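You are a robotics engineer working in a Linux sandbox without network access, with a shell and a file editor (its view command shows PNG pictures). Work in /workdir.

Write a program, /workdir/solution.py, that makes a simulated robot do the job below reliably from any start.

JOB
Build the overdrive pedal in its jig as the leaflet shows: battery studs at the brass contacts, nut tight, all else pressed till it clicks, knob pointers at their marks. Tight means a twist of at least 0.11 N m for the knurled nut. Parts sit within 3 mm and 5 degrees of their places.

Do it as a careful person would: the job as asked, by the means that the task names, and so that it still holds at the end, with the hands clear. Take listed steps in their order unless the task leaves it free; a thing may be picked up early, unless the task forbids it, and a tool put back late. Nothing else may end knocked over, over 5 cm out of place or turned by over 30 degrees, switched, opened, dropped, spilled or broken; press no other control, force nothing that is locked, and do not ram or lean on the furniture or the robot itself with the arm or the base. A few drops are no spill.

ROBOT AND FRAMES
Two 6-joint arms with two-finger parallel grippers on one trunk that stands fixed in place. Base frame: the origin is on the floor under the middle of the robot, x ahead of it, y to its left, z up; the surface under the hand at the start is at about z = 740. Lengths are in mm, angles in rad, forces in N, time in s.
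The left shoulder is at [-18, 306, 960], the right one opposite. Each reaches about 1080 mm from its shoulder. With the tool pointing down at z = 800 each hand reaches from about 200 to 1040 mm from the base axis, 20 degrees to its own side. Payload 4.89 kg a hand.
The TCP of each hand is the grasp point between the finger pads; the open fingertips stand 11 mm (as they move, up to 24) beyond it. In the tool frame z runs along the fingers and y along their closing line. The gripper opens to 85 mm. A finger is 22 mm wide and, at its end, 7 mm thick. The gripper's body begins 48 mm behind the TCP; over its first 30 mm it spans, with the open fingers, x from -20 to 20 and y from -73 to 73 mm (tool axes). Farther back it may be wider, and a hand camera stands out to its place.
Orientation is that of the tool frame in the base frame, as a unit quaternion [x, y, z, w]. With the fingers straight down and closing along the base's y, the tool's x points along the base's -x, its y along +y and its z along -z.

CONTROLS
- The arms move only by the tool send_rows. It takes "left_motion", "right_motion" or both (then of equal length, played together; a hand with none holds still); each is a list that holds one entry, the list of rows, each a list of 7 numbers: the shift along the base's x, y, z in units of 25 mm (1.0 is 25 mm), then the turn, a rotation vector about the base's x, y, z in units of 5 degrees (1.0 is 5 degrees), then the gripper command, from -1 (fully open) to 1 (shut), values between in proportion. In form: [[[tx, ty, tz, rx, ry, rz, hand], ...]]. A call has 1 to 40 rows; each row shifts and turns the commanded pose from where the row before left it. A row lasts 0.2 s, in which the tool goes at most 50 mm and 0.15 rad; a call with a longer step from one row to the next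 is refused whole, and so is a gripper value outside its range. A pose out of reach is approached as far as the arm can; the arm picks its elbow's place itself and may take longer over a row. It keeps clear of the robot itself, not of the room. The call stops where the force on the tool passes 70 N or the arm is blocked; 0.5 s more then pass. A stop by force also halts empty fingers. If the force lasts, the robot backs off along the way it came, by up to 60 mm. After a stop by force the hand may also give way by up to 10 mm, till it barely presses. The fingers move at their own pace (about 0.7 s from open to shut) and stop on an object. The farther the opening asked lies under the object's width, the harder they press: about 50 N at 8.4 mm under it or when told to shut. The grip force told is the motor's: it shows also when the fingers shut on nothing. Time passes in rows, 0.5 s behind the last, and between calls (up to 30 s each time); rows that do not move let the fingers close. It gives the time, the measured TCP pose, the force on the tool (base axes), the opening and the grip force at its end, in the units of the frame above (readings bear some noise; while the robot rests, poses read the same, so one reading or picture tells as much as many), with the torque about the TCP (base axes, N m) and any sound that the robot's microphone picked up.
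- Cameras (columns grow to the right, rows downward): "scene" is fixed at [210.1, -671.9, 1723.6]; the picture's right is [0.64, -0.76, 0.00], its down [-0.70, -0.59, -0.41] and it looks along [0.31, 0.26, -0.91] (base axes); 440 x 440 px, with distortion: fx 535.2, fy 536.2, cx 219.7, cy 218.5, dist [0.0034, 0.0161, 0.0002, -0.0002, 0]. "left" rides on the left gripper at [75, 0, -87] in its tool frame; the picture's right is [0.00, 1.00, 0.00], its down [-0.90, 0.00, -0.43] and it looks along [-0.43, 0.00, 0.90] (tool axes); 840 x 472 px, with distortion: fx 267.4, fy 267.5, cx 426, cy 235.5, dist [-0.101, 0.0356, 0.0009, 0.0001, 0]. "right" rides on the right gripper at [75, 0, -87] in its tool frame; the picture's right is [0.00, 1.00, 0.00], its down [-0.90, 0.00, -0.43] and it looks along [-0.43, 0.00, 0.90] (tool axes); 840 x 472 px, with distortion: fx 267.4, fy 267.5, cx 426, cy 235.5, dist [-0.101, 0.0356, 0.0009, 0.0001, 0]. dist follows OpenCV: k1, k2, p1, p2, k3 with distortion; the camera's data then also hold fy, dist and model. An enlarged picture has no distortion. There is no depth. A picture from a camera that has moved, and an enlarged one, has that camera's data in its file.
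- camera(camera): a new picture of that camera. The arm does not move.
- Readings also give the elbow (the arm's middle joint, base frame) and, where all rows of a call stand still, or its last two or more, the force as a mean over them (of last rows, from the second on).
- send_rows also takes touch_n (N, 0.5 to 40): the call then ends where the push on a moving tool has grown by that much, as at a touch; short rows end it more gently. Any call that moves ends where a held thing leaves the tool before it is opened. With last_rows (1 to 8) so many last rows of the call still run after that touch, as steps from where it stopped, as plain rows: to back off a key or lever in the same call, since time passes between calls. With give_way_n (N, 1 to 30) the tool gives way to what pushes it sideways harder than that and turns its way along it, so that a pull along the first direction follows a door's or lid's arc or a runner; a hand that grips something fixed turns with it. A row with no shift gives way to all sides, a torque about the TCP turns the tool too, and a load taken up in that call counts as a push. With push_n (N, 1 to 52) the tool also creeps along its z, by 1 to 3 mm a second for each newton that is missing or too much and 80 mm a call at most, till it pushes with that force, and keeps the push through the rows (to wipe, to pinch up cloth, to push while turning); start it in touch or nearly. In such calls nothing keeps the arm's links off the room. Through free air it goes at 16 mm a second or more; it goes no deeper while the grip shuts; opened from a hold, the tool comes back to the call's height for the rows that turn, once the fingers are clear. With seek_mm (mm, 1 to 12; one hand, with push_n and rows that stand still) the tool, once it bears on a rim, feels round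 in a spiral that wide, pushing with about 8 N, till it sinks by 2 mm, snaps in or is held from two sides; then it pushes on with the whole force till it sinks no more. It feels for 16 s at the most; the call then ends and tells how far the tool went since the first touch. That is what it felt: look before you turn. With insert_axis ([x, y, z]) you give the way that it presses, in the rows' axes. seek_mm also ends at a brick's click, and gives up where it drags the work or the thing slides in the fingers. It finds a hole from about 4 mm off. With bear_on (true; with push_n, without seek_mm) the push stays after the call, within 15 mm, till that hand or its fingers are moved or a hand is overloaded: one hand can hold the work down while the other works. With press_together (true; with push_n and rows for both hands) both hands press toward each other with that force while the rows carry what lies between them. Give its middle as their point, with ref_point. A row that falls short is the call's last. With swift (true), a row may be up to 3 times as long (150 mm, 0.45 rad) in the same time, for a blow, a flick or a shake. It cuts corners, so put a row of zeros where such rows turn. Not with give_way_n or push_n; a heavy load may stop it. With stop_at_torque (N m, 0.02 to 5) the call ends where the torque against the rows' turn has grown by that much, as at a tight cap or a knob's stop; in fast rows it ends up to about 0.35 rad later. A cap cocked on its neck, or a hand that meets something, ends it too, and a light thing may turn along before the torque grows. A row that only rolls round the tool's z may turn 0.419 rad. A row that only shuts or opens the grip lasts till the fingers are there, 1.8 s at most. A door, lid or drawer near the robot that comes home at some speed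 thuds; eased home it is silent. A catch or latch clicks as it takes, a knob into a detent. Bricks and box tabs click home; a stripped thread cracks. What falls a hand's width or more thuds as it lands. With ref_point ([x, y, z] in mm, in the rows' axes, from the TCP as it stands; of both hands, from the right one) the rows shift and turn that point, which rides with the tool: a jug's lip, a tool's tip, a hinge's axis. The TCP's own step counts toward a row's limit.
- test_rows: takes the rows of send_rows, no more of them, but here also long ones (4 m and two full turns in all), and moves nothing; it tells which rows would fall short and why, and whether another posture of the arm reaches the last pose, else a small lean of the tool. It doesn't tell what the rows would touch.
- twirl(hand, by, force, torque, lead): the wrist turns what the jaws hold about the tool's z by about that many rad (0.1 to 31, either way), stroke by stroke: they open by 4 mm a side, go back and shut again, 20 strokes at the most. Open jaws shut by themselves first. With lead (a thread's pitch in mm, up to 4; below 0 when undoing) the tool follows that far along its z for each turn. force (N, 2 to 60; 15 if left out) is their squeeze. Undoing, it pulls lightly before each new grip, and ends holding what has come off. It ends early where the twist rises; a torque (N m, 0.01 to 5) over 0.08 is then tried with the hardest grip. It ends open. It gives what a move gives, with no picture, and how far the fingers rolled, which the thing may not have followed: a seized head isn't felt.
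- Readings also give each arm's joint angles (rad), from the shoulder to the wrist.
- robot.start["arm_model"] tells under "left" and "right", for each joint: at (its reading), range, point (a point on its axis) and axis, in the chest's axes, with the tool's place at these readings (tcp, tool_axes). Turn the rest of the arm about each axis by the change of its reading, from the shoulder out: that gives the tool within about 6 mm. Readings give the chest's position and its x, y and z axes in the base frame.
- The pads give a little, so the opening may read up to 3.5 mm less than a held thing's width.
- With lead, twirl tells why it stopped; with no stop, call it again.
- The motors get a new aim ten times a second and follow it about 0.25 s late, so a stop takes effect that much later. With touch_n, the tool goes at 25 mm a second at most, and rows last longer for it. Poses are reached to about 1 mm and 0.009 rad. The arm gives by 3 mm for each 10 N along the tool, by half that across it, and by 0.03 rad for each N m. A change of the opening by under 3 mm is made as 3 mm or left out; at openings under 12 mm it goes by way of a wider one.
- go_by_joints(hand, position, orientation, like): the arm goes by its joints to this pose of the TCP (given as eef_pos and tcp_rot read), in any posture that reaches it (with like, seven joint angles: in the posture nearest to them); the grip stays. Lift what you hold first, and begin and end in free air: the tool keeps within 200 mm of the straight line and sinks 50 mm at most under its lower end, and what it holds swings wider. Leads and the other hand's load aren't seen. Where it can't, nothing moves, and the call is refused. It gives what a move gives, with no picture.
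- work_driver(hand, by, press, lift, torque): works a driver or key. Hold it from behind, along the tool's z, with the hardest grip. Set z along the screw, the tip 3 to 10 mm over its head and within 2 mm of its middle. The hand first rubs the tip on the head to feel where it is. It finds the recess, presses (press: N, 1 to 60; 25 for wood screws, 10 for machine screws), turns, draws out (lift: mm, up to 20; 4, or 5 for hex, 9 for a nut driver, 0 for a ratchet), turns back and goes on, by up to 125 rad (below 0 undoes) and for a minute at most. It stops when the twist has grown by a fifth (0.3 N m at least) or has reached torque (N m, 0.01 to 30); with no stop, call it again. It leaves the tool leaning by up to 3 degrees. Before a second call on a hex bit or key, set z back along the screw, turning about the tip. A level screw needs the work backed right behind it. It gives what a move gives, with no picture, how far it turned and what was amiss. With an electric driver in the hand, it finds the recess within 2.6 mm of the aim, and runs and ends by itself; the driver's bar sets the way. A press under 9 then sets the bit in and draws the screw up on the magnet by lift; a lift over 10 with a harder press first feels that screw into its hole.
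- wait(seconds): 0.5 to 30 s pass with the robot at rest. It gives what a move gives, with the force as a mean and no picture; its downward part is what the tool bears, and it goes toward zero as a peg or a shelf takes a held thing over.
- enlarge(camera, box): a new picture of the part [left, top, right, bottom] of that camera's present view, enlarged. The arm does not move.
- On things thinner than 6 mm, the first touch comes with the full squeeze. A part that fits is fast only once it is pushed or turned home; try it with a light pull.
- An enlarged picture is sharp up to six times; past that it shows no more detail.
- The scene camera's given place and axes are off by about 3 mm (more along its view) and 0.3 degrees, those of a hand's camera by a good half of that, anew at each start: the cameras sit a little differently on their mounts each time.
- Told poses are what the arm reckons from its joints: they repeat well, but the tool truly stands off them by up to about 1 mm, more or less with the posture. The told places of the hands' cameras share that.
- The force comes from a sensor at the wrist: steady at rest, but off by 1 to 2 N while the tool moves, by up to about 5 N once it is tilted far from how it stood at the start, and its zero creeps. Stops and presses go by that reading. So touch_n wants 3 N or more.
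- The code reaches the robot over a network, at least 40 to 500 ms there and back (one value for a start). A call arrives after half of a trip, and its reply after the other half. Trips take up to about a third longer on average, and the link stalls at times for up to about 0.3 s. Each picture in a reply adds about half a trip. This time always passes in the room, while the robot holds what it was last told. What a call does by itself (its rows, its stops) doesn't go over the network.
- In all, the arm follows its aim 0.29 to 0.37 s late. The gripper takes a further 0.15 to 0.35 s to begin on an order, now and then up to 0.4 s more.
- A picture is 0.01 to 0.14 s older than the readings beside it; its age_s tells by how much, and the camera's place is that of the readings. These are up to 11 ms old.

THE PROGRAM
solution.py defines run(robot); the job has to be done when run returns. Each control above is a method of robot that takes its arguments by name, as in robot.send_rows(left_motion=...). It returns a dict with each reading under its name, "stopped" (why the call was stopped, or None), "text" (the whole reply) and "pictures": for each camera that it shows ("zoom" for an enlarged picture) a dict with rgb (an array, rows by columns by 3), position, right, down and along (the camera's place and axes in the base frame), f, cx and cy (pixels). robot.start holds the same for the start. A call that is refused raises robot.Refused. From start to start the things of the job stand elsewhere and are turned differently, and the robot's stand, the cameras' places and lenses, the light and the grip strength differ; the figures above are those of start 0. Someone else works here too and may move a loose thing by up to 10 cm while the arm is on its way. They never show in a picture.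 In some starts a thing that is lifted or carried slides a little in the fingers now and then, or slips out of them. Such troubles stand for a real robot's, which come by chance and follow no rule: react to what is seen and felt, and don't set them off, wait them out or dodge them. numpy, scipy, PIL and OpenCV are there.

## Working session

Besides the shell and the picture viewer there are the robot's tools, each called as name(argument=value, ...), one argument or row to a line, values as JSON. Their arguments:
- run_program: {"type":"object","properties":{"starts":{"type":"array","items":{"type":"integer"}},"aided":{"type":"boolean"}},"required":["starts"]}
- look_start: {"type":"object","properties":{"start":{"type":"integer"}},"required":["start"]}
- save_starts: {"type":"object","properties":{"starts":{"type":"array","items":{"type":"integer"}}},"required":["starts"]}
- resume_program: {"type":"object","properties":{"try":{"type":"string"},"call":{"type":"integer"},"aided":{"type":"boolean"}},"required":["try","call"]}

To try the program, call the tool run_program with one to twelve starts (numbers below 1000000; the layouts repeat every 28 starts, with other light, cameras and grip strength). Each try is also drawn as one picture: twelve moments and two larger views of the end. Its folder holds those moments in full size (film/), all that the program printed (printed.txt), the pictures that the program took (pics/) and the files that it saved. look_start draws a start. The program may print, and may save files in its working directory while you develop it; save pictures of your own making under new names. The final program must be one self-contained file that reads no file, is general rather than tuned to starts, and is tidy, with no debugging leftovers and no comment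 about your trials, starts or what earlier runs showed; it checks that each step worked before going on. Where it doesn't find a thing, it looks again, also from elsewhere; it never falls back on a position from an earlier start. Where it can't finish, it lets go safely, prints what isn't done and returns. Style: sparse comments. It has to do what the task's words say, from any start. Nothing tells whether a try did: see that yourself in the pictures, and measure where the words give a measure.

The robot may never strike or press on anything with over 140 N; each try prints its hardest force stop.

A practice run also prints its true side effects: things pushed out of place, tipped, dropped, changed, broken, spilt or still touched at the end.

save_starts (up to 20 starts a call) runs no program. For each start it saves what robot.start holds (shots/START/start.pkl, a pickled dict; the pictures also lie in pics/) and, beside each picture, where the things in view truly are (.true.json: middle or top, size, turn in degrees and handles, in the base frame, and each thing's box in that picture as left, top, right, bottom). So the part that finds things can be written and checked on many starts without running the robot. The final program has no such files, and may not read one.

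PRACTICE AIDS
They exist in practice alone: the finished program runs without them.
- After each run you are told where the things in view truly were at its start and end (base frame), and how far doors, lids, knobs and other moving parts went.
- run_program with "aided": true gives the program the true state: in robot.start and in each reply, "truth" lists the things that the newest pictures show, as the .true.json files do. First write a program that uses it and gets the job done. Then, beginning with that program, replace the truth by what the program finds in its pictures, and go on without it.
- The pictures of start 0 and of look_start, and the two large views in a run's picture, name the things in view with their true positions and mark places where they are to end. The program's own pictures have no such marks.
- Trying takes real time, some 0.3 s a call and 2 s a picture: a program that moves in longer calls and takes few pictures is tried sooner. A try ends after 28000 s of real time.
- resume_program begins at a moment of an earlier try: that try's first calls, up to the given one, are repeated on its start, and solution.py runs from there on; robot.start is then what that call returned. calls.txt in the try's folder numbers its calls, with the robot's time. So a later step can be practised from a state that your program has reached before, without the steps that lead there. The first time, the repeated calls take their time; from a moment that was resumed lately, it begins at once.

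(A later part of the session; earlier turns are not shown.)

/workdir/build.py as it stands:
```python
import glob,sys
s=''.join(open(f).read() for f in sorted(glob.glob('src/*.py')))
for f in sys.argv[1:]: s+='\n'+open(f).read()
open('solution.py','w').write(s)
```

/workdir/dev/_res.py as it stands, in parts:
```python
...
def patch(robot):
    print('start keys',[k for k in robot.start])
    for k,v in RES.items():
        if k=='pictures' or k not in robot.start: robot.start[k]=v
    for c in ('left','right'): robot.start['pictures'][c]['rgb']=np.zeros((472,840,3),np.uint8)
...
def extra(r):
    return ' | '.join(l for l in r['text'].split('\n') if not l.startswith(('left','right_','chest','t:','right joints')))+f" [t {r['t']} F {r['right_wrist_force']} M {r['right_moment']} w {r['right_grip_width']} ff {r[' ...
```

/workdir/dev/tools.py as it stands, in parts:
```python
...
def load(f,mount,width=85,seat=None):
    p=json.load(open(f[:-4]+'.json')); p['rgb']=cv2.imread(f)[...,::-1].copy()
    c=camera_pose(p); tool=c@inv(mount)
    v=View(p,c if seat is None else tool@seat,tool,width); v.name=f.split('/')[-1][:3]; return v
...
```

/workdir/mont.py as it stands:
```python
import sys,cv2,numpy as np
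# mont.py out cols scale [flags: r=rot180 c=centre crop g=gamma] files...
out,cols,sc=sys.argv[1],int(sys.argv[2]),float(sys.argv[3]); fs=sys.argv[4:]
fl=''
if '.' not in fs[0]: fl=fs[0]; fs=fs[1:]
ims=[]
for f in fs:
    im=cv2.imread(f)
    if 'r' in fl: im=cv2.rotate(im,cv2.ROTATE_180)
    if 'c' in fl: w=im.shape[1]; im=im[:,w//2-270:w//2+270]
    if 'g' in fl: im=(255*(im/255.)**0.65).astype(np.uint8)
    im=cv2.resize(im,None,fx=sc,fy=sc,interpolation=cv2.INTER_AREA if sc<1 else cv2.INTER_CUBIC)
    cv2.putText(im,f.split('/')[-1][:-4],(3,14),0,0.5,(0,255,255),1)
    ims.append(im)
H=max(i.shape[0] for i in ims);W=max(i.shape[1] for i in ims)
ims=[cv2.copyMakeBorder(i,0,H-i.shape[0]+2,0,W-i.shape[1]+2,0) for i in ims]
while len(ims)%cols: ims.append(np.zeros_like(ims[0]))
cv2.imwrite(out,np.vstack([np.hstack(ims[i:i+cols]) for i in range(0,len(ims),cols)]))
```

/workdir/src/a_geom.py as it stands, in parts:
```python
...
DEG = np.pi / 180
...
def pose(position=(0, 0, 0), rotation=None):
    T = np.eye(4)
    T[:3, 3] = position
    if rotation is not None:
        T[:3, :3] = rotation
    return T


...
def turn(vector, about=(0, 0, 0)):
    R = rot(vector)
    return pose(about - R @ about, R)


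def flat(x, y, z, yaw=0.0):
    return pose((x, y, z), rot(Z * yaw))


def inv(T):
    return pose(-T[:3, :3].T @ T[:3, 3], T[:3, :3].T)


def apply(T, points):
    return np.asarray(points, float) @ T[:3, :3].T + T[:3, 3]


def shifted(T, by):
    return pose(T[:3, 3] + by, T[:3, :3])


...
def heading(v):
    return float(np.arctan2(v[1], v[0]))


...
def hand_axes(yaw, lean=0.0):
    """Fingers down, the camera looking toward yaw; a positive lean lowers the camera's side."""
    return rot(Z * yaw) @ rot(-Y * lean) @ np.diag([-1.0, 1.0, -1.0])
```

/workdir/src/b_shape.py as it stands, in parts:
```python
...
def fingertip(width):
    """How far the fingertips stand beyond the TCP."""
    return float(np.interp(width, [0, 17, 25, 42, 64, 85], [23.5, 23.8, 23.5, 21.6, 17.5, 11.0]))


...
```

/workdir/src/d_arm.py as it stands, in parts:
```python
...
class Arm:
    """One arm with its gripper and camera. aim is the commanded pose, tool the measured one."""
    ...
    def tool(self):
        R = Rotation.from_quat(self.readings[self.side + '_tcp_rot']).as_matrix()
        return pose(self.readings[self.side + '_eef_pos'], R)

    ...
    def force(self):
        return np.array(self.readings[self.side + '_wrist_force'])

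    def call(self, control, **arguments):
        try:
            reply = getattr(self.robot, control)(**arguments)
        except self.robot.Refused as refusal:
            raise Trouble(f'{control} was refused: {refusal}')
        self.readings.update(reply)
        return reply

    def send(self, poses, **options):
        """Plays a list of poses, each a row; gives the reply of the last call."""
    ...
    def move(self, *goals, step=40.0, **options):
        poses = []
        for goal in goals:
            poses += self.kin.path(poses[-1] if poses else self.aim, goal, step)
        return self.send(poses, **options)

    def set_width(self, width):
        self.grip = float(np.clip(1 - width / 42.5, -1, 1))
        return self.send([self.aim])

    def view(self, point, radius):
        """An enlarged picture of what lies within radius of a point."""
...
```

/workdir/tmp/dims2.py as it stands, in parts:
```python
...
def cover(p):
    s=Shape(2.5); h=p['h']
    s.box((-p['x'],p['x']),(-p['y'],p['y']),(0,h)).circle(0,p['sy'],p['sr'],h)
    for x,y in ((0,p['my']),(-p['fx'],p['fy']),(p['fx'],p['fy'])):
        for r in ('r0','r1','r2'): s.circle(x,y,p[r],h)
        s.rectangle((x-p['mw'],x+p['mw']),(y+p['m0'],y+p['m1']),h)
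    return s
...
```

```bash
cd /workdir; ls runs; cat $(ls -d runs/* | tail -1)/printed.txt | cut -c1-260
```

```text
003_start1
004_start1
005_start7
006_start0
006_start8
007_start15
008_start7
009_start23
010_start23
011_start23
start keys ['stopped', 'text', 't', 'left_eef_pos', 'left_tcp_rot', 'left_wrist_force', 'left_mean force', 'left_moment', 'left_grip_width', 'left_finger_force', 'left_joint angles', 'left_elbow', 'right_eef_pos', 'right_tcp_rot', 'right_wrist_force', 'right_m
, -0.1]
left_mean force: [0.09, -0.17, 0.11]
left_moment: [0.05, 0.08, 0.0]
left_grip_width: 85.2
left_finger_force: 0.0
left_joint angles: [0.319, -0.075, 0.0, 1.805, 1.728, 1.571, 0.319]
left_elbow: [27.0, 423.1, 1384.0]
right_eef_pos: [499.5, -521.8, 815.6]
right_tcp_rot: [1.0, 0.002, -0.005, -0.003]
right_wrist_force: [0.1, -0.1, -0.9]
right_mean force: [-0.09, 0.11, -0.53]
right_moment: [0.02, 0.02, -0.02]
right_grip_width: 37.5
right_finger_force: 0.1
right_joint angles: [-0.529, 0.236, 0.0, 2.265, 2.491, 1.571, 2.609]
right_elbow: [149.2, -463.8, 1373.1]
chest position: [0.1, -0.0, 960.0]
chest axes: [[1.0, 0.0, 0.0], [0.0, 1.0, 0.0], [0.0, 0.0, 1.0]]
fingers rolled: 15.708
strokes: 6
back (array([  0.99, -17.62,  42.7 ]), -2.6)  [t 252.3 F [-0.3, -0.6, 0.1] M [0.08, -0.06, -0.01] w 37.5 ff 0.0]
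grip (array([  1.44, -17.63,  44.25]), -2.6)  [t 253.8 F [-1.8, 1.3, 8.0] M [-0.09, 0.05, 0.0] w 8.4 ff 52.7]
0 (array([  1.89, -17.65,  44.15]), -2.31)  [t 254.7 F [-2.7, -2.6, 7.1] M [0.06, -0.03, 0.13] w 8.4 ff 52.8]
1 (array([  2.16, -17.86,  43.85]), -2.01)  [t 255.5 F [-2.5, -2.3, 7.4] M [0.01, 0.02, 0.1] w 8.4 ff 52.7]
2 (array([  1.46, -18.21,  43.75]), -1.7)  [t 256.4 F [-1.8, -0.7, 7.4] M [0.05, -0.08, 0.15] w 8.4 ff 52.7]
3 (array([  1.03, -18.  ,  43.65]), -1.41)  [t 257.3 F [-2.1, 0.7, 7.7] M [0.13, -0.05, 0.19] w 8.4 ff 53.3]
4 (array([  0.84, -17.84,  43.65]), -1.32)  [t 258.2 F [-2.8, 3.2, 8.6] M [0.07, -0.13, 0.15] w 8.4 ff 52.6]
5 (array([  0.91, -17.81,  43.65]), -1.24)  [t 259.3 F [-2.2, 3.1, 7.9] M [0.19, -0.08, 0.1] w 8.4 ff 52.8]
6 (array([  0.96, -17.72,  43.65]), -1.17)  [t 260.2 F [-1.5, 3.1, 8.6] M [0.06, 0.02, 0.14] w 8.4 ff 52.2]
7 (array([  0.99, -17.61,  43.55]), -1.09)  [t 261.2 F [-2.0, 3.1, 8.7] M [0.07, -0.15, 0.17] w 8.4 ff 53.4]
8 (array([  0.89, -17.45,  43.55]), -1.01)  [t 262.1 F [-1.9, 3.3, 8.1] M [0.05, -0.21, 0.21] w 8.4 ff 52.6]
9 (array([  0.93, -17.54,  43.45]), -0.92)  [t 263.2 F [-2.0, 3.7, 8.1] M [-0.03, 0.0, 0.1] w 8.4 ff 52.9]
10 (array([  0.97, -17.35,  43.45]), -0.84)  [t 264.1 F [1.2, 2.7, 7.8] M [0.14, -0.08, 0.13] w 8.4 ff 52.6]
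11 (array([  1.06, -17.34,  43.55]), -0.77)  [t 265.0 F [1.3, 2.4, 4.8] M [0.11, -0.19, 0.15] w 8.4 ff 53.1]
12 (array([  1.15, -17.34,  43.55]), -0.69)  [t 265.9 F [1.4, 2.9, 5.2] M [0.0, -0.17, 0.17] w 8.4 ff 52.6]
13 (array([  0.94, -17.34,  43.45]), -0.61)  [t 266.8 F [0.9, 0.8, 4.6] M [0.03, -0.16, 0.17] w 8.4 ff 52.1]
14 (array([  1.08, -17.39,  43.45]), -0.53)  [t 267.6 F [1.5, 0.2, 4.1] M [0.04, -0.04, 0.14] w 8.4 ff 53.0]
15 (array([  1.12, -17.58,  43.45]), -0.44)  [t 268.5 F [1.4, 0.7, 4.6] M [0.02, -0.13, 0.14] w 8.4 ff 53.0]
16 (array([  1.11, -17.33,  43.45]), -0.36)  [t 269.4 F [-1.0, 0.3, 4.7] M [0.04, -0.07, 0.14] w 8.4 ff 52.7]
17 (array([  1.09, -17.53,  43.45]), -0.28)  [t 270.3 F [0.3, 0.0, 5.8] M [0.11, -0.23, 0.18] w 8.4 ff 52.8]
18 (array([  1.15, -17.42,  43.45]), -0.2)  [t 271.2 F [1.5, 0.2, 4.8] M [0.03, -0.05, 0.17] w 8.4 ff 53.0]
19 (array([  1.17, -17.62,  43.45]), -0.13)  [t 272.1 F [0.8, 0.3, 4.6] M [0.09, -0.15, 0.17] w 8.4 ff 52.8]
20 (array([  1.17, -17.55,  43.45]), -0.04)  [t 273.0 F [-1.4, 0.0, 5.0] M [0.12, -0.08, 0.11] w 8.4 ff 52.6]
21 (array([  1.2 , -17.58,  43.45]), 0.04)  [t 273.9 F [0.2, 0.2, 4.1] M [0.12, -0.17, 0.14] w 8.4 ff 52.1]
22 (array([  1.23, -17.61,  43.45]), 0.12)  [t 274.8 F [-1.8, 0.0, 5.2] M [0.06, -0.07, 0.18] w 8.4 ff 52.3]
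23 (array([  1.31, -17.41,  43.45]), 0.19)  [t 275.6 F [-1.1, -1.1, 5.4] M [0.14, -0.05, 0.18] w 8.4 ff 52.7]
24 (array([  1.24, -17.63,  43.45]), 0.27)  [t 276.5 F [0.4, 0.4, 5.0] M [0.07, -0.18, 0.15] w 8.4 ff 53.2]
25 (array([  1.37, -17.54,  43.45]), 0.36)  [t 277.4 F [1.3, 0.3, 4.5] M [0.09, -0.14, 0.11] w 8.4 ff 52.2]
26 (array([  1.42, -17.61,  43.45]), 0.43)  [t 278.5 F [0.9, 0.1, 4.9] M [0.04, -0.13, 0.12] w 8.4 ff 52.8]
27 (array([  1.44, -17.33,  43.65]), 0.51)  [t 279.6 F [1.9, -0.2, 4.2] M [0.08, 0.02, 0.14] w 8.4 ff 52.9]
28 (array([  1.65, -17.29,  43.66]), 0.59)  [t 280.5 F [-2.0, -0.4, 5.8] M [0.15, -0.17, 0.19] w 8.4 ff 52.3]
29 (array([  1.38, -17.4 ,  43.65]), 0.67)  [t 281.4 F [-1.2, 0.6, 5.1] M [0.02, -0.13, 0.15] w 8.4 ff 52.8]
30 (array([  1.47, -17.39,  43.55]), 0.75)  [t 282.2 F [-2.1, -0.4, 4.8] M [0.06, -0.16, 0.12] w 8.4 ff 52.5]
31 (array([  1.34, -17.49,  43.66]), 0.83)  [t 283.1 F [-2.6, 0.2, 5.2] M [0.05, -0.21, 0.16] w 8.4 ff 53.1]
32 (array([  1.48, -17.51,  43.55]), 0.91)  [t 284.0 F [-2.3, -0.5, 5.7] M [0.02, -0.12, 0.18] w 8.4 ff 52.7]
33 (array([  1.54, -17.54,  43.55]), 0.99)  [t 285.1 F [-2.0, 0.0, 5.8] M [0.01, -0.05, 0.18] w 8.4 ff 52.9]
34 (array([  1.63, -17.53,  43.55]), 1.07)  [t 285.9 F [-2.2, -0.1, 5.2] M [0.04, -0.21, 0.16] w 8.4 ff 53.0]
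35 (array([  1.65, -17.59,  43.55]), 1.15)  [t 286.8 F [-3.0, -0.5, 5.2] M [0.06, -0.19, 0.12] w 8.4 ff 52.8]
36 (array([  1.51, -17.64,  43.56]), 1.23)  [t 287.7 F [-1.6, 0.7, 5.1] M [-0.05, -0.02, 0.15] w 8.1 ff 52.8]
37 (array([  1.48, -17.67,  43.56]), 1.31)  [t 288.6 F [-2.0, 0.0, 5.4] M [0.04, -0.13, 0.18] w 8.4 ff 52.1]
38 (array([  1.43, -17.77,  43.56]), 1.39)  [t 289.5 F [-2.7, 0.5, 5.9] M [-0.06, -0.2, 0.17] w 8.4 ff 52.7]
39 (array([  1.3 , -17.76,  43.55]), 1.47)  [t 290.4 F [-2.6, 0.5, 4.7] M [0.0, -0.18, 0.16] w 8.4 ff 52.6]
 [t 293.4 F [-0.5, 0.1, -0.6] M [0.0, -0.08, -0.02] w 36.9 ff 0.1]
cover [-0.43  0.33  5.35] yaw -0.6 tilt 0.6
nut [  0.6  -17.42  34.41] yaw -5.3 tilt 1.2
[{'name': 'block battery', 'centre': [474.0, -521.0, 764.0], 'size': [46.0, 26.0, 17.0], 'yaw': -91.0, 'tilt': 0, 'foot_top_z': [756.0, 773.0]}, {'name': 'circuit board', 'centre': [531.0, -521.0, 785.0], 'size': [46.0, 81.0, 43.0], 'yaw': -90.0, 'tilt': 0, 'f
```

```bash
cd /workdir
cat > dev/e3.py <<'EOF'
def run(robot):
    patch(robot)
    rd=dict(robot.start); A=Arm(robot,'right',rd); A.mount=pose((76.22,.14,-87.78),A.mount[:3,:3]); A.grip=1
    J=flat(516.8,-520.5,751.2,-90.1*DEG)
    print(robot.start['arm_model']['right']['range'])
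    def rel(): return np.round(apply(inv(J),apply(A.tool,Z*fingertip(A.width))),2), round(rd['right_joint angles'][-1],2)
    def roll(a,step=0.4,**k):
        n=int(np.ceil(abs(a)/step)); T=A.aim
        return A.send([T@turn(Z*a*(i+1)/n) for i in range(n)],**k)
    q=lambda: rd['right_joint angles'][-1]
    print('start',rel())
    total=0; z0=rel()[0][2]
    centre=A.tool[:3,3].copy()
    for k in range(9):
        q0=q()
        left=rel()[0][2]-1.5-32.5
        if left>2.6:
            try: r=roll(2.85-q0,push_n=6,stop_at_torque=0.12)
            except Trouble as e:
                print(e); A.aim=shifted(A.tool,-Z*2); A.send([A.aim]); r=roll(2.85-q0,stop_at_torque=0.12)
            print('fwd',k,rel(),extra(r))
        else:
            while q()<2.8:
                r=roll(min(0.6,2.85-q()),step=0.1,push_n=6,stop_at_torque=0.08); print('  slow',rel(),extra(r))
                if r['stopped']: break
        total+=q()-q0; print('turns',total/6.283,'down',z0-rel()[0][2])
        if r['stopped']: break
        z=A.tool[2,3]
        A.set_width(33); 
        A.move(pose((centre[0],centre[1],z),hand_axes(heading(-A.aim[:3,0]))))
        roll(-2.85-q()); r=A.set_width(0); print('grip',rel(),extra(r))
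    for i in range(14):
        if q()>2.8:
            A.set_width(33); roll(-2); A.set_width(0)
        r=roll(0.04,push_n=6); 
        M=[r['right_moment'][2]]+[A.call('wait',seconds=0.5)['right_moment'][2] for _ in range(3)]
        print(i,rel(),M,extra(r))
        if np.mean(M)>0.36 or 'heard' in r['text']: break
    r=A.set_width(33); print(extra(r))
    r=A.move(shifted(A.aim,Z*60)); print(extra(r))
    A.view(J[:3,3]+Z*30,50)
    print([t for t in rd['truth'] if t['name'] in ('knurled nut','pedal cover','circuit board')])
EOF
python3 build.py dev/_res.py dev/e3.py
```

```text
(no output)
```

resume_program(
  try="009_start23",
  call=73,
  aided=true,
)

```text
start 23: the program ran to its end; ended at 215 s after 65 calls; force stops 0; side effects: none; picture: runs/012_start23/film.png
truly, at the start (base frame, mm): block battery middle [523.0, -228.0, 759.0], turned 123.0 degrees; circuit board middle [473.0, -393.0, 772.0], turned -179.0 degrees; amplifier chip middle [378.0, -502.0, 755.0], turned -111.0 degrees; pedal cover middle [458.0, -636.0, 765.0], turned -25.0 degrees; knurled nut middle [436.0, -731.0, 755.0], turned -90.0 degrees; foot switch cap middle [467.0, -785.0, 757.0], turned -116.0 degrees; red knob middle [550.0, -717.0, 759.0], turned -109.0 degrees; yellow knob middle [530.0, -790.0, 759.0], turned 177.0 degrees; blue knob middle [605.0, -721.0, 759.0], turned 160.0 degrees; pedal base plate middle [516.0, -521.0, 760.0], turned -90.0 degrees; pedal kit board middle [496.0, -521.0, 749.0], turned -90.0 degrees; yellow kids t-shirt middle [712.0, -73.0, 767.0], its own corners (two of the hem, then the upper outer ends) [[643.0, -57.0, 741.0], [778.0, 37.0, 747.0], [789.0, -99.0, 742.0], [710.0, -86.0, 741.0]], the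 middle of its top edge [774.0, -101.0, 746.0], 20% lying open
truly, at the end (base frame, mm): block battery middle [474.0, -521.0, 764.0], turned -90.0 degrees; circuit board middle [531.0, -521.0, 784.0], turned -91.0 degrees; amplifier chip middle [518.0, -521.0, 773.0], turned -91.0 degrees; pedal cover middle [517.0, -521.0, 770.0], turned -91.0 degrees; knurled nut middle [499.0, -520.0, 793.0], turned 141.0 degrees; foot switch cap middle [468.0, -785.0, 757.0], turned -116.0 degrees; red knob middle [551.0, -717.0, 759.0], turned -109.0 degrees; yellow knob middle [531.0, -790.0, 759.0], turned 177.0 degrees; blue knob middle [606.0, -721.0, 759.0], turned 160.0 degrees; pedal base plate middle [517.0, -521.0, 760.0], turned -91.0 degrees; pedal kit board middle [497.0, -521.0, 749.0], turned -90.0 degrees; pedal leaflet middle [803.0, -532.0, 873.0], turned -76.0 degrees
]), 1.35)  [t 164.6 F [-2.6, -2.9, 7.4] M [-0.07, 0.02, 0.0] w 24.5 ff 52.9]
  slow (array([  0.88, -17.48,  33.98]), 1.96)  [t 166.5 F [-1.0, 0.5, 5.4] M [-0.02, 0.06, 0.02] w 24.5 ff 52.8]
  slow (array([  0.68, -17.55,  33.78]), 2.56)  [t 168.4 F [-1.4, 0.3, 5.0] M [0.0, 0.0, 0.01] w 24.5 ff 52.9]
  slow (array([  0.58, -17.56,  33.68]), 2.85)  [t 169.7 F [-2.3, -0.3, 7.5] M [0.11, -0.05, 0.01] w 24.5 ff 52.3]
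turns 3.2530638230144833 down 10.21
grip (array([  1.05, -16.96,  33.09]), -2.85)  [t 177.9 F [-2.0, -0.1, 6.7] M [-0.04, -0.07, 0.0] w 24.8 ff 52.0]
  slow (array([  1.  , -17.19,  33.09]), -2.4) stopped in row 6 (right hand): the torque grew by the amount asked; the commanded pose is now the measured one [t 180.3 F [0.5, -1.0, 0.9] M [0.06, -0.06, -0.1] w 24.8 ff 53.2]
turns 3.326277256087856 down 10.799999999999997
0 (array([  0.96, -17.16,  32.99]), -2.36) [0.1, 0.08, 0.08, 0.07]  [t 181.2 F [-1.5, -0.4, 5.6] M [0.07, -0.09, 0.1] w 24.8 ff 53.0]
1 (array([  0.96, -17.16,  32.99]), -2.32) [0.11, 0.11, 0.08, 0.07]  [t 185.3 F [-0.7, -0.4, 5.8] M [0.06, 0.02, 0.11] w 24.8 ff 53.2]
2 (array([  0.96, -17.16,  32.99]), -2.28) [0.13, 0.11, 0.09, 0.08]  [t 189.3 F [-0.6, -0.1, 5.6] M [0.02, 0.05, 0.13] w 24.8 ff 52.7]
3 (array([  0.86, -17.16,  32.99]), -2.24) [0.16, 0.14, 0.11, 0.1]  [t 193.3 F [-1.4, 0.1, 5.1] M [-0.01, -0.07, 0.16] w 24.8 ff 53.0]
4 (array([  0.86, -17.16,  32.98]), -2.2) [0.17, 0.15, 0.14, 0.12]  [t 197.4 F [-1.7, -0.5, 7.8] M [0.1, -0.03, 0.17] w 24.8 ff 53.3]
5 (array([  0.76, -17.26,  32.98]), -2.16) [0.16, 0.15, 0.15, 0.13]  [t 201.4 F [-1.0, -0.1, 5.2] M [0.01, 0.0, 0.16] w 24.5 ff 52.5]
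6 (array([  0.76, -17.27,  32.98]), -2.12) [0.18, 0.17, 0.17, 0.16]  [t 205.4 F [-1.6, -0.8, 8.3] M [0.14, 0.0, 0.18] w 24.5 ff 52.3]
7 (array([  0.66, -17.23,  32.98]), -2.08) [0.07, 0.05, 0.05, 0.05] heard: pop [t 209.5 F [-0.2, 0.2, 5.5] M [0.0, 0.06, 0.07] w 24.5 ff 52.6]
heard: snap [t 214.3 F [0.0, 0.3, -0.3] M [-0.04, -0.01, -0.01] w 33.2 ff 0.0]
 [t 215.4 F [-0.2, -0.4, -0.1] M [0.04, -0.05, -0.05] w 33.2 ff 0.1]
[{'name': 'circuit board', 'centre': [531.0, -521.0, 784.0], 'size': [46.0, 81.0, 43.0], 'yaw': -91.0, 'tilt': 0, 'foot_top_z': [763.0, 806.0]}, {'name': 'pedal cover', 'centre': [517.0, -521.0, 770.0], 'size': [56.0, 126.0, 28.0], 'yaw': -91.0, 'tilt': 0, 'foot_top_z': [756.0, 784.0]}, {'name': 'knurled nut', 'centre': [499.0, -520.0, 793.0], 'size': [25.0, 25.0, 9.0], 'yaw': 141.0, 'tilt': 0, 'foot_top_z': [788.0, 797.0]}]
```

```bash
cd /workdir; cat $(ls -d runs/* | tail -1)/printed.txt | cut -c1-330 | tail -n +2
```

```text
[[-2.96706, 2.96706], [-1.65806, 1.95477], [0.0, 0.0], [0.03491, 2.86234], [-1.15192, 4.76475], [-2.96706, 2.96706], [-3.05433, 3.05433]]
start (array([  0.72, -17.29,  43.89]), -0.52)
fwd 0 (array([  0.41, -17.87,  43.09]), 2.84)  [t 120.2 F [-4.0, 1.8, 5.8] M [0.35, -0.05, 0.02] w 24.8 ff 53.3]
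turns 0.5339805825242718 down 0.7999999999999972
grip (array([  1.92, -16.36,  41.69]), -2.85)  [t 127.9 F [-1.3, -0.4, -0.1] M [-0.08, -0.03, -0.01] w 24.5 ff 52.5]
fwd 1 (array([  1.48, -15.9 ,  40.08]), 2.84)  [t 131.9 F [-0.9, -0.9, 4.8] M [0.0, 0.07, 0.0] w 24.5 ff 53.0]
turns 1.4397580773515835 down 3.8100000000000023
grip (array([  0.67, -17.23,  39.16]), -2.85)  [t 139.5 F [-1.1, -1.0, -0.6] M [0.05, 0.02, -0.01] w 23.9 ff 52.7]
fwd 2 (array([  0.86, -17.34,  37.56]), 2.85)  [t 143.5 F [-1.3, 0.1, 5.6] M [0.06, -0.05, 0.01] w 23.9 ff 52.8]
turns 2.346968008912939 down 6.329999999999998
grip (array([  0.53, -17.5 ,  35.08]), -2.84)  [t 151.2 F [-1.3, -0.8, 0.3] M [-0.01, -0.02, 0.0] w 24.5 ff 52.3]
  slow (array([  0.43, -17.3 ,  34.88]), -2.24)  [t 153.1 F [-1.7, 0.3, 5.3] M [0.01, -0.06, 0.01] w 24.5 ff 52.8]
  slow (array([  0.53, -17.1 ,  34.68]), -1.65)  [t 155.2 F [-1.6, 0.0, 5.1] M [0.04, -0.01, 0.0] w 24.5 ff 53.0]
  slow (array([  0.62, -16.85,  34.58]), -1.05)  [t 157.1 F [-1.9, -0.2, 4.3] M [0.05, -0.02, 0.01] w 24.5 ff 52.9]
  slow (array([  0.93, -16.95,  34.28]), -0.45)  [t 159.0 F [-2.1, 0.1, 7.5] M [0.04, 0.02, 0.0] w 24.5 ff 52.7]
  slow (array([  0.99, -16.97,  34.18]), 0.15)  [t 160.9 F [-1.5, -2.6, 4.8] M [0.04, -0.03, 0.01] w 24.5 ff 53.1]
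  slow (array([  1.12, -17.15,  34.08]), 0.76)  [t 162.8 F [-1.6, -2.8, 4.9] M [0.04, 0.01, 0.01] w 24.5 ff 52.1]
  slow (array([  1.14, -17.43,  33.88]), 1.35)  [t 164.6 F [-2.6, -2.9, 7.4] M [-0.07, 0.02, 0.0] w 24.5 ff 52.9]
  slow (array([  0.88, -17.48,  33.98]), 1.96)  [t 166.5 F [-1.0, 0.5, 5.4] M [-0.02, 0.06, 0.02] w 24.5 ff 52.8]
  slow (array([  0.68, -17.55,  33.78]), 2.56)  [t 168.4 F [-1.4, 0.3, 5.0] M [0.0, 0.0, 0.01] w 24.5 ff 52.9]
  slow (array([  0.58, -17.56,  33.68]), 2.85)  [t 169.7 F [-2.3, -0.3, 7.5] M [0.11, -0.05, 0.01] w 24.5 ff 52.3]
turns 3.2530638230144833 down 10.21
grip (array([  1.05, -16.96,  33.09]), -2.85)  [t 177.9 F [-2.0, -0.1, 6.7] M [-0.04, -0.07, 0.0] w 24.8 ff 52.0]
  slow (array([  1.  , -17.19,  33.09]), -2.4) stopped in row 6 (right hand): the torque grew by the amount asked; the commanded pose is now the measured one [t 180.3 F [0.5, -1.0, 0.9] M [0.06, -0.06, -0.1] w 24.8 ff 53.2]
turns 3.326277256087856 down 10.799999999999997
0 (array([  0.96, -17.16,  32.99]), -2.36) [0.1, 0.08, 0.08, 0.07]  [t 181.2 F [-1.5, -0.4, 5.6] M [0.07, -0.09, 0.1] w 24.8 ff 53.0]
1 (array([  0.96, -17.16,  32.99]), -2.32) [0.11, 0.11, 0.08, 0.07]  [t 185.3 F [-0.7, -0.4, 5.8] M [0.06, 0.02, 0.11] w 24.8 ff 53.2]
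2 (array([  0.96, -17.16,  32.99]), -2.28) [0.13, 0.11, 0.09, 0.08]  [t 189.3 F [-0.6, -0.1, 5.6] M [0.02, 0.05, 0.13] w 24.8 ff 52.7]
3 (array([  0.86, -17.16,  32.99]), -2.24) [0.16, 0.14, 0.11, 0.1]  [t 193.3 F [-1.4, 0.1, 5.1] M [-0.01, -0.07, 0.16] w 24.8 ff 53.0]
4 (array([  0.86, -17.16,  32.98]), -2.2) [0.17, 0.15, 0.14, 0.12]  [t 197.4 F [-1.7, -0.5, 7.8] M [0.1, -0.03, 0.17] w 24.8 ff 53.3]
5 (array([  0.76, -17.26,  32.98]), -2.16) [0.16, 0.15, 0.15, 0.13]  [t 201.4 F [-1.0, -0.1, 5.2] M [0.01, 0.0, 0.16] w 24.5 ff 52.5]
6 (array([  0.76, -17.27,  32.98]), -2.12) [0.18, 0.17, 0.17, 0.16]  [t 205.4 F [-1.6, -0.8, 8.3] M [0.14, 0.0, 0.18] w 24.5 ff 52.3]
7 (array([  0.66, -17.23,  32.98]), -2.08) [0.07, 0.05, 0.05, 0.05] heard: pop [t 209.5 F [-0.2, 0.2, 5.5] M [0.0, 0.06, 0.07] w 24.5 ff 52.6]
heard: snap [t 214.3 F [0.0, 0.3, -0.3] M [-0.04, -0.01, -0.01] w 33.2 ff 0.0]
 [t 215.4 F [-0.2, -0.4, -0.1] M [0.04, -0.05, -0.05] w 33.2 ff 0.1]
[{'name': 'circuit board', 'centre': [531.0, -521.0, 784.0], 'size': [46.0, 81.0, 43.0], 'yaw': -91.0, 'tilt': 0, 'foot_top_z': [763.0, 806.0]}, {'name': 'pedal cover', 'centre': [517.0, -521.0, 770.0], 'size': [56.0, 126.0, 28.0], 'yaw': -91.0, 'tilt': 0, 'foot_top_z': [756.0, 784.0]}, {'name': 'knurled nut', 'centre': [499.0, 
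```

```bash
cd /workdir
cat > dev/e3.py <<'EOF'
def run(robot):
    patch(robot)
    rd=dict(robot.start); A=Arm(robot,'right',rd); A.mount=pose((76.22,.14,-87.78),A.mount[:3,:3]); A.grip=1
    J=flat(516.8,-520.5,751.2,-90.1*DEG)
    def rel(): return np.round(apply(inv(J),apply(A.tool,Z*fingertip(A.width))),2), round(rd['right_joint angles'][-1],2)
    def roll(a,step=0.4,**k):
        n=int(np.ceil(abs(a)/step)); T=A.aim
        return A.send([T@turn(Z*a*(i+1)/n) for i in range(n)],**k)
    q=lambda: rd['right_joint angles'][-1]
    print('start',rel())
    total=0; z0=rel()[0][2]-1.5
    centre=A.tool[:3,3].copy()
    def regrip():
        A.aim=shifted(A.tool,-Z*0.3*A.force[2])
        A.set_width(33); A.aim=A.tool
        roll(-2.9-q()); A.aim=A.tool
        A.move(pose((centre[0],centre[1],751.2+max(z0-total/6.283*1.5+2.5,36)+23.5),hand_axes(heading(-A.aim[:3,0]))))
        r=A.set_width(0); print('grip',rel(),extra(r))
    for k in range(10):
        q0=q()
        left=z0-total/6.283*1.5-32.5
        if left>2.4:
            r=roll(2.9-q0,push_n=6,stop_at_torque=0.12); print('fwd',k,rel(),extra(r))
        else:
            while q()<2.85:
                r=roll(min(1.5,2.9-q()),step=0.1,push_n=6,stop_at_torque=0.08); print('  slow',rel(),extra(r))
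                if r['stopped']: break
        total+=q()-q0; print('turns',total/6.283,'nut at',z0-total/6.283*1.5)
        if r['stopped']: break
        regrip()
    for i in range(16):
        if q()>2.8: regrip()
        r=roll(0.04,push_n=6); 
        M=[r['right_moment'][2]]+[A.call('wait',seconds=0.5)['right_moment'][2] for _ in range(1)]
        print(i,rel(),M,extra(r))
        if np.mean(M)>0.4 or 'heard' in r['text']: break
    r=A.set_width(33); print(extra(r))
    r=A.move(shifted(A.aim,Z*60)); print(extra(r))
    A.view(J[:3,3]+Z*30,50)
    print([t for t in rd['truth'] if t['name'] in ('knurled nut','pedal cover','circuit board')])
EOF
python3 build.py dev/_res.py dev/e3.py
```

```text
(no output)
```

resume_program(
  try="009_start23",
  call=73,
  aided=true,
)

```text
start 23: the program ran to its end; ended at 219 s after 53 calls; force stops 0; side effects: none; picture: runs/013_start23/film.png
truly, at the start (base frame, mm): block battery middle [523.0, -228.0, 759.0], turned 123.0 degrees; circuit board middle [473.0, -393.0, 772.0], turned -179.0 degrees; amplifier chip middle [378.0, -502.0, 755.0], turned -111.0 degrees; pedal cover middle [458.0, -636.0, 765.0], turned -25.0 degrees; knurled nut middle [436.0, -731.0, 755.0], turned -90.0 degrees; foot switch cap middle [467.0, -785.0, 757.0], turned -116.0 degrees; red knob middle [550.0, -717.0, 759.0], turned -109.0 degrees; yellow knob middle [530.0, -790.0, 759.0], turned 177.0 degrees; blue knob middle [605.0, -721.0, 759.0], turned 160.0 degrees; pedal base plate middle [516.0, -521.0, 760.0], turned -90.0 degrees; pedal kit board middle [496.0, -521.0, 749.0], turned -90.0 degrees; yellow kids t-shirt middle [712.0, -73.0, 767.0], its own corners (two of the hem, then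 the upper outer ends) [[643.0, -57.0, 741.0], [778.0, 37.0, 747.0], [789.0, -99.0, 742.0], [710.0, -86.0, 741.0]], the middle of its top edge [774.0, -101.0, 746.0], 20% lying open
truly, at the end (base frame, mm): circuit board middle [532.0, -521.0, 785.0], turned -90.0 degrees; pedal cover middle [517.0, -521.0, 770.0], turned -90.0 degrees; knurled nut middle [500.0, -521.0, 789.0], turned -84.0 degrees; foot switch cap middle [468.0, -785.0, 757.0], turned -116.0 degrees; red knob middle [551.0, -717.0, 759.0], turned -109.0 degrees; yellow knob middle [531.0, -790.0, 759.0], turned 177.0 degrees; blue knob middle [606.0, -721.0, 759.0], turned 160.0 degrees; pedal base plate middle [517.0, -521.0, 760.0], turned -90.0 degrees; pedal kit board middle [497.0, -521.0, 749.0], turned -90.0 degrees; pedal leaflet middle [803.0, -532.0, 873.0], turned -76.0 degrees
2.9)  [t 175.0 F [0.6, -0.1, 0.2] M [-0.05, 0.05, -0.03] w 24.8 ff 52.3]
fwd 5 (array([  1.29, -16.51,  37.19]), 2.9)  [t 179.0 F [1.4, -0.3, 4.5] M [-0.03, -0.15, 0.01] w 24.8 ff 52.6]
turns 5.1583638389304465 nut at 34.65245424160433
grip (array([  1.  , -17.16,  37.49]), -2.9)  [t 186.5 F [-0.2, -0.2, 0.3] M [0.01, 0.0, -0.02] w 24.8 ff 52.7]
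  slow (array([  0.95, -17.45,  37.09]), -1.4)  [t 191.0 F [-1.5, 0.3, 4.9] M [0.03, -0.04, 0.0] w 24.8 ff 52.9]
  slow (array([  0.76, -17.47,  36.89]), 0.1)  [t 194.7 F [-0.8, -0.1, 5.0] M [0.01, 0.06, 0.01] w 24.8 ff 52.7]
  slow (array([  0.85, -17.15,  36.39]), 1.6)  [t 198.4 F [-2.6, 0.4, 7.9] M [-0.02, -0.07, 0.01] w 24.8 ff 52.5]
  slow (array([  0.73, -16.97,  36.19]), 2.12) stopped in row 7 (right hand): the torque grew by the amount asked; the commanded pose is now the measured one [t 200.3 F [-0.2, -0.4, 0.1] M [0.0, -0.01, -0.15] w 24.8 ff 53.1]
turns 5.957822696164251 nut at 33.45326595575362
0 (array([  0.72, -16.97,  36.09]), 2.15) [0.12, 0.11]  [t 201.2 F [-1.0, 0.2, 4.8] M [0.02, 0.06, 0.12] w 24.8 ff 52.5]
1 (array([  0.71, -16.92,  36.09]), 2.19) [0.15, 0.14]  [t 203.2 F [-1.2, -0.3, 5.4] M [0.07, 0.03, 0.15] w 24.8 ff 53.1]
2 (array([  0.71, -16.82,  36.09]), 2.23) [0.15, 0.14]  [t 205.1 F [-2.0, 0.2, 7.7] M [0.04, 0.01, 0.15] w 24.8 ff 52.8]
3 (array([  0.71, -16.82,  36.09]), 2.27) [0.19, 0.16]  [t 207.0 F [-1.4, -0.1, 5.4] M [0.04, 0.0, 0.19] w 24.8 ff 53.0]
4 (array([  0.7 , -16.81,  36.09]), 2.31) [0.18, 0.16]  [t 209.0 F [-0.7, -0.2, 5.2] M [0.04, 0.09, 0.18] w 24.8 ff 52.8]
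5 (array([  0.7 , -16.81,  36.09]), 2.35) [0.18, 0.17]  [t 210.9 F [-2.1, 0.1, 8.1] M [0.04, 0.0, 0.18] w 24.8 ff 52.8]
6 (array([  0.6 , -16.81,  36.09]), 2.39) [0.18, 0.17]  [t 212.9 F [-1.7, -0.4, 4.7] M [0.07, -0.03, 0.18] w 24.8 ff 52.2]
7 (array([  0.54, -16.7 ,  35.99]), 2.42) [0.49, 0.46]  [t 214.9 F [-1.9, -0.7, 7.5] M [0.13, -0.06, 0.49] w 24.8 ff 52.1]
 [t 217.4 F [-0.4, -0.8, -0.2] M [0.11, -0.05, -0.02] w 33.5 ff 0.0]
 [t 218.5 F [-0.1, 0.0, -0.8] M [0.0, -0.01, -0.02] w 33.5 ff 0.0]
[{'name': 'circuit board', 'centre': [532.0, -521.0, 785.0], 'size': [46.0, 81.0, 43.0], 'yaw': -90.0, 'tilt': 0, 'foot_top_z': [763.0, 806.0]}, {'name': 'pedal cover', 'centre': [517.0, -521.0, 770.0], 'size': [56.0, 126.0, 28.0], 'yaw': -90.0, 'tilt': 0, 'foot_top_z': [756.0, 784.0]}, {'name': 'knurled nut', 'centre': [500.0, -521.0, 789.0], 'size': [25.0, 25.0, 9.0], 'yaw': -84.0, 'tilt': 0, 'foot_top_z': [785.0, 794.0]}]
```

```bash
cd /workdir; cat $(ls -d runs/* | tail -1)/printed.txt | cut -c1-300 | tail -n +2 | head -42
```

```text
start (array([  0.72, -17.29,  43.89]), -0.52)
fwd 0 (array([  0.25, -18.03,  43.09]), 2.89)  [t 120.2 F [-4.2, 1.3, 5.7] M [0.41, -0.07, 0.02] w 24.8 ff 53.3]
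turns 0.5420977240171891 nut at 41.57685341397422
grip (array([  0.6 , -17.59,  43.89]), -2.9)  [t 127.9 F [-0.5, 0.6, -0.4] M [-0.03, -0.1, -0.02] w 24.8 ff 53.4]
fwd 1 (array([  0.67, -17.65,  42.49]), 2.9)  [t 131.9 F [-1.1, 0.9, 4.7] M [0.01, 0.0, 0.01] w 24.8 ff 52.6]
turns 1.4650644596530316 nut at 40.192403310520454
grip (array([  0.64, -16.66,  42.59]), -2.9)  [t 139.5 F [-1.2, -1.0, -0.7] M [0.03, 0.04, -0.01] w 24.8 ff 52.7]
fwd 2 (array([  0.63, -16.63,  41.09]), 2.9)  [t 143.4 F [-2.7, -0.7, 7.9] M [0.1, -0.04, 0.0] w 24.8 ff 52.8]
turns 2.3886678338373386 nut at 38.80699824924399
grip (array([  0.95, -17.47,  41.59]), -2.9)  [t 151.2 F [0.3, 0.8, 0.6] M [0.0, -0.04, -0.01] w 24.8 ff 52.4]
fwd 3 (array([  0.97, -17.55,  40.09]), 2.9)  [t 155.2 F [-1.1, 0.8, 4.9] M [-0.02, -0.08, 0.0] w 24.8 ff 52.9]
turns 3.3130670062072256 nut at 37.420399490689164
grip (array([  0.77, -17.42,  40.19]), -2.9)  [t 163.2 F [-0.7, -0.3, 0.4] M [0.01, -0.06, -0.01] w 24.8 ff 52.8]
fwd 4 (array([  0.78, -17.26,  38.79]), 2.9)  [t 167.2 F [-1.2, 0.3, 5.0] M [0.03, -0.02, 0.0] w 24.8 ff 53.4]
turns 4.23555626293172 nut at 36.03666560560242
grip (array([  1.3 , -16.76,  38.69]), -2.9)  [t 175.0 F [0.6, -0.1, 0.2] M [-0.05, 0.05, -0.03] w 24.8 ff 52.3]
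fwd 5 (array([  1.29, -16.51,  37.19]), 2.9)  [t 179.0 F [1.4, -0.3, 4.5] M [-0.03, -0.15, 0.01] w 24.8 ff 52.6]
turns 5.1583638389304465 nut at 34.65245424160433
grip (array([  1.  , -17.16,  37.49]), -2.9)  [t 186.5 F [-0.2, -0.2, 0.3] M [0.01, 0.0, -0.02] w 24.8 ff 52.7]
  slow (array([  0.95, -17.45,  37.09]), -1.4)  [t 191.0 F [-1.5, 0.3, 4.9] M [0.03, -0.04, 0.0] w 24.8 ff 52.9]
  slow (array([  0.76, -17.47,  36.89]), 0.1)  [t 194.7 F [-0.8, -0.1, 5.0] M [0.01, 0.06, 0.01] w 24.8 ff 52.7]
  slow (array([  0.85, -17.15,  36.39]), 1.6)  [t 198.4 F [-2.6, 0.4, 7.9] M [-0.02, -0.07, 0.01] w 24.8 ff 52.5]
  slow (array([  0.73, -16.97,  36.19]), 2.12) stopped in row 7 (right hand): the torque grew by the amount asked; the commanded pose is now the measured one [t 200.3 F [-0.2, -0.4, 0.1] M [0.0, -0.01, -0.15] w 24.8 ff 53.1]
turns 5.957822696164251 nut at 33.45326595575362
0 (array([  0.72, -16.97,  36.09]), 2.15) [0.12, 0.11]  [t 201.2 F [-1.0, 0.2, 4.8] M [0.02, 0.06, 0.12] w 24.8 ff 52.5]
1 (array([  0.71, -16.92,  36.09]), 2.19) [0.15, 0.14]  [t 203.2 F [-1.2, -0.3, 5.4] M [0.07, 0.03, 0.15] w 24.8 ff 53.1]
2 (array([  0.71, -16.82,  36.09]), 2.23) [0.15, 0.14]  [t 205.1 F [-2.0, 0.2, 7.7] M [0.04, 0.01, 0.15] w 24.8 ff 52.8]
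3 (array([  0.71, -16.82,  36.09]), 2.27) [0.19, 0.16]  [t 207.0 F [-1.4, -0.1, 5.4] M [0.04, 0.0, 0.19] w 24.8 ff 53.0]
4 (array([  0.7 , -16.81,  36.09]), 2.31) [0.18, 0.16]  [t 209.0 F [-0.7, -0.2, 5.2] M [0.04, 0.09, 0.18] w 24.8 ff 52.8]
5 (array([  0.7 , -16.81,  36.09]), 2.35) [0.18, 0.17]  [t 210.9 F [-2.1, 0.1, 8.1] M [0.04, 0.0, 0.18] w 24.8 ff 52.8]
6 (array([  0.6 , -16.81,  36.09]), 2.39) [0.18, 0.17]  [t 212.9 F [-1.7, -0.4, 4.7] M [0.07, -0.03, 0.18] w 24.8 ff 52.2]
7 (array([  0.54, -16.7 ,  35.99]), 2.42) [0.49, 0.46]  [t 214.9 F [-1.9, -0.7, 7.5] M [0.13, -0.06, 0.49] w 24.8 ff 52.1]
 [t 217.4 F [-0.4, -0.8, -0.2] M [0.11, -0.05, -0.02] w 33.5 ff 0.0]
 [t 218.5 F [-0.1, 0.0, -0.8] M [0.0, -0.01, -0.02] w 33.5 ff 0.0]
[{'name': 'circuit board', 'centre': [532.0, -521.0, 785.0], 'size': [46.0, 81.0, 43.0], 'yaw': -90.0, 'tilt': 0, 'foot_top_z': [763.0, 806.0]}, {'name': 'pedal cover', 'centre': [517.0, -521.0, 770.0], 'size': [56.0, 126.0, 28.0], 'yaw': -90.0, 'tilt': 0, 'foot_top_z': [756.0, 784.0]}, {'name': 'kn
```

```bash
cd /workdir
./py - <<'EOF'
import pickle,numpy as np,json,cv2,glob
for s in range(28):
    d=pickle.load(open(f'shots/{s}/start.pkl','rb'))
    p=d['pictures']['scene']
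    tr={}
    for f in glob.glob(f'shots/{s}/pics/*.true.json'):
        j=json.load(open(f)); 
        for t in (j if isinstance(j,list) else j.get('things',j)): tr[t['name']]=t
    pl=tr.get('pedal base plate',{})
    print(s,np.round(d['left_eef_pos']),np.round(d['right_eef_pos']),'scene',np.round(p['position']),pl.get('centre'),pl.get('yaw'),np.round(d['left_tcp_rot'],2),np.round(d['right_tcp_rot'],2))
print(cv2.imread('runs/009_start23/pics/003_zoom.png').shape, cv2.imread('runs/009_start23/pics/017_zoom.png').shape)
EOF
python3 mont.py tmp/m.png 4 0.75 g $(for s in 0 2 4 7 11 12 16 20; do echo shots/$s/pics/000_scene.png; done)
```

```text
0 [555. -80. 993.] [ 310. -782. 1000.] scene [ 210. -672. 1724.] [516.0, -421.0, 760.0] -90.0 [0. 1. 0. 0.] [0. 1. 0. 0.]
1 [ 470.  -65. 1096.] [ 425. -452.  989.] scene [  239. -1347.  1724.] [466.0, -471.0, 760.0] -90.0 [-0.  1.  0.  0.] [-0.  1.  0.  0.]
2 [ 465.  -92. 1052.] [ 532. -554. 1023.] scene [  338. -1616.  1173.] [566.0, -421.0, 760.0] -90.0 [-0.  1. -0.  0.] [-0.  1.  0.  0.]
3 [ 559.  -52. 1064.] [ 538. -558. 1022.] scene [ 145. -970. 1508.] [516.0, -421.0, 760.0] -90.0 [0. 1. 0. 0.] [0. 1. 0. 0.]
4 [ 618.  142. 1012.] [ 676. -348. 1016.] scene [1019. -612. 1506.] [769.0, -39.0, 760.0] -45.0 [0. 1. 0. 0.] [0. 1. 0. 0.]
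5 [ 560.   -4. 1071.] [ 377. -507. 1082.] scene [  176. -1385.  1658.] [516.0, -471.0, 760.0] -90.0 [0. 1. 0. 0.] [-0.  1. -0.  0.]
6 [ 471.  -57. 1006.] [ 343. -511. 1010.] scene [ 306. -281. 1764.] [516.0, -421.0, 760.0] -90.0 [0. 1. 0. 0.] [ 0.  1. -0.  0.]
7 [ 466.  -84. 1072.] [ 392. -455. 1072.] scene [ 258. -965. 1609.] [466.0, -521.0, 760.0] -90.0 [0. 1. 0. 0.] [0. 1. 0. 0.]
8 [ 560.  -28. 1038.] [ 451. -464. 1072.] scene [   65. -1481.  1570.] [516.0, -521.0, 760.0] -90.0 [-0.  1.  0. -0.] [-0.  1.  0.  0.]
9 [ 560.  -15. 1036.] [ 316. -788. 1019.] scene [ -124. -1206.  1114.] [516.0, -521.0, 760.0] -90.0 [-0.  1.  0.  0.] [0. 1. 0. 0.]
10 [ 587.  106. 1052.] [ 611. -358. 1085.] scene [ 928. -735. 1404.] [769.0, -39.0, 760.0] -45.0 [0. 1. 0. 0.] [0. 1. 0. 0.]
11 [ 681.  383. 1043.] [ 531. -179. 1083.] scene [ 617.  -74. 1755.] [769.0, 103.0, 760.0] -45.0 [0. 1. 0. 0.] [0. 1. 0. 0.]
12 [ 570.  183. 1050.] [ 608. -437. 1037.] scene [ 131.  810. 1098.] [466.0, -21.0, 760.0] -90.0 [0. 1. 0. 0.] [0. 1. 0. 0.]
13 [ 546.  127. 1052.] [ 603. -303. 1034.] scene [1327. -878. 1602.] [769.0, -39.0, 760.0] -45.0 [0. 1. 0. 0.] [0. 1. 0. 0.]
14 [600. -72. 993.] [ 413. -497. 1009.] scene [  175. -1202.  1396.] [466.0, -521.0, 760.0] -90.0 [-0.  1.  0. -0.] [-0.  1. -0. -0.]
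15 [473. -38. 993.] [ 350. -898. 1064.] scene [  112. -1289.  1146.] None None [-0.  1.  0.  0.] [0. 1. 0. 0.]
16 [ 560.   -9. 1077.] [ 310. -782. 1025.] scene [ 132. -521. 1819.] None None [0. 1. 0. 0.] [-0.  1. -0.  0.]
17 [ 688.  232. 1017.] [ 570. -372. 1014.] scene [ 626. -214. 1752.] [769.0, -39.0, 760.0] -45.0 [0. 1. 0. 0.] [0. 1. 0. 0.]
18 [ 468.  -74. 1061.] [ 426. -477. 1094.] scene [  265. -1070.  1486.] [516.0, -471.0, 760.0] -90.0 [0. 1. 0. 0.] [0. 1. 0. 0.]
19 [ 534.  169. 1083.] [ 533. -392. 1076.] scene [ 910. -648. 1589.] None None [0. 1. 0. 0.] [0. 1. 0. 0.]
20 [ 561.   -6. 1012.] [ 433. -485.  995.] scene [  179. -1004.  1453.] [566.0, -421.0, 760.0] -90.0 [-0.  1.  0.  0.] [0. 1. 0. 0.]
21 [ 559.  -35. 1061.] [ 409. -574. 1044.] scene [  203. -1047.  1340.] [616.0, -421.0, 760.0] -90.0 [0. 1. 0. 0.] [-0.  1. -0. -0.]
22 [ 579.  202. 1029.] [ 676. -308. 1048.] scene [1182. -744. 1762.] [769.0, 32.0, 760.0] -45.0 [ 0.  1. -0. -0.] [0. 1. 0. 0.]
23 [ 465.  -93. 1050.] [ 404. -446. 1093.] scene [  448. -1164.  1436.] [516.0, -521.0, 760.0] -90.0 [0. 1. 0. 0.] [0. 1. 0. 0.]
24 [ 554.  -83. 1008.] [ 385. -528. 1056.] scene [ -103. -1003.  1067.] [566.0, -421.0, 760.0] -90.0 [-0.  1.  0.  0.] [-0.  1. -0.  0.]
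25 [ 659.  161. 1042.] [ 640. -315. 1044.] scene [ 417.  -75. 1685.] [769.0, -39.0, 760.0] -45.0 [0. 1. 0. 0.] [0. 1. 0. 0.]
26 [ 573.  161. 1058.] [ 616. -336. 1070.] scene [ 854. -857. 1240.] [769.0, -39.0, 760.0] -45.0 [0. 1. 0. 0.] [0. 1. 0. 0.]
27 [ 555.  -82. 1013.] [ 316. -789. 1078.] scene [  330. -1214.  1360.] None None [0. 1. 0. 0.] [0. 1. 0. 0.]
(475, 840, 3) (475, 840, 3)
```

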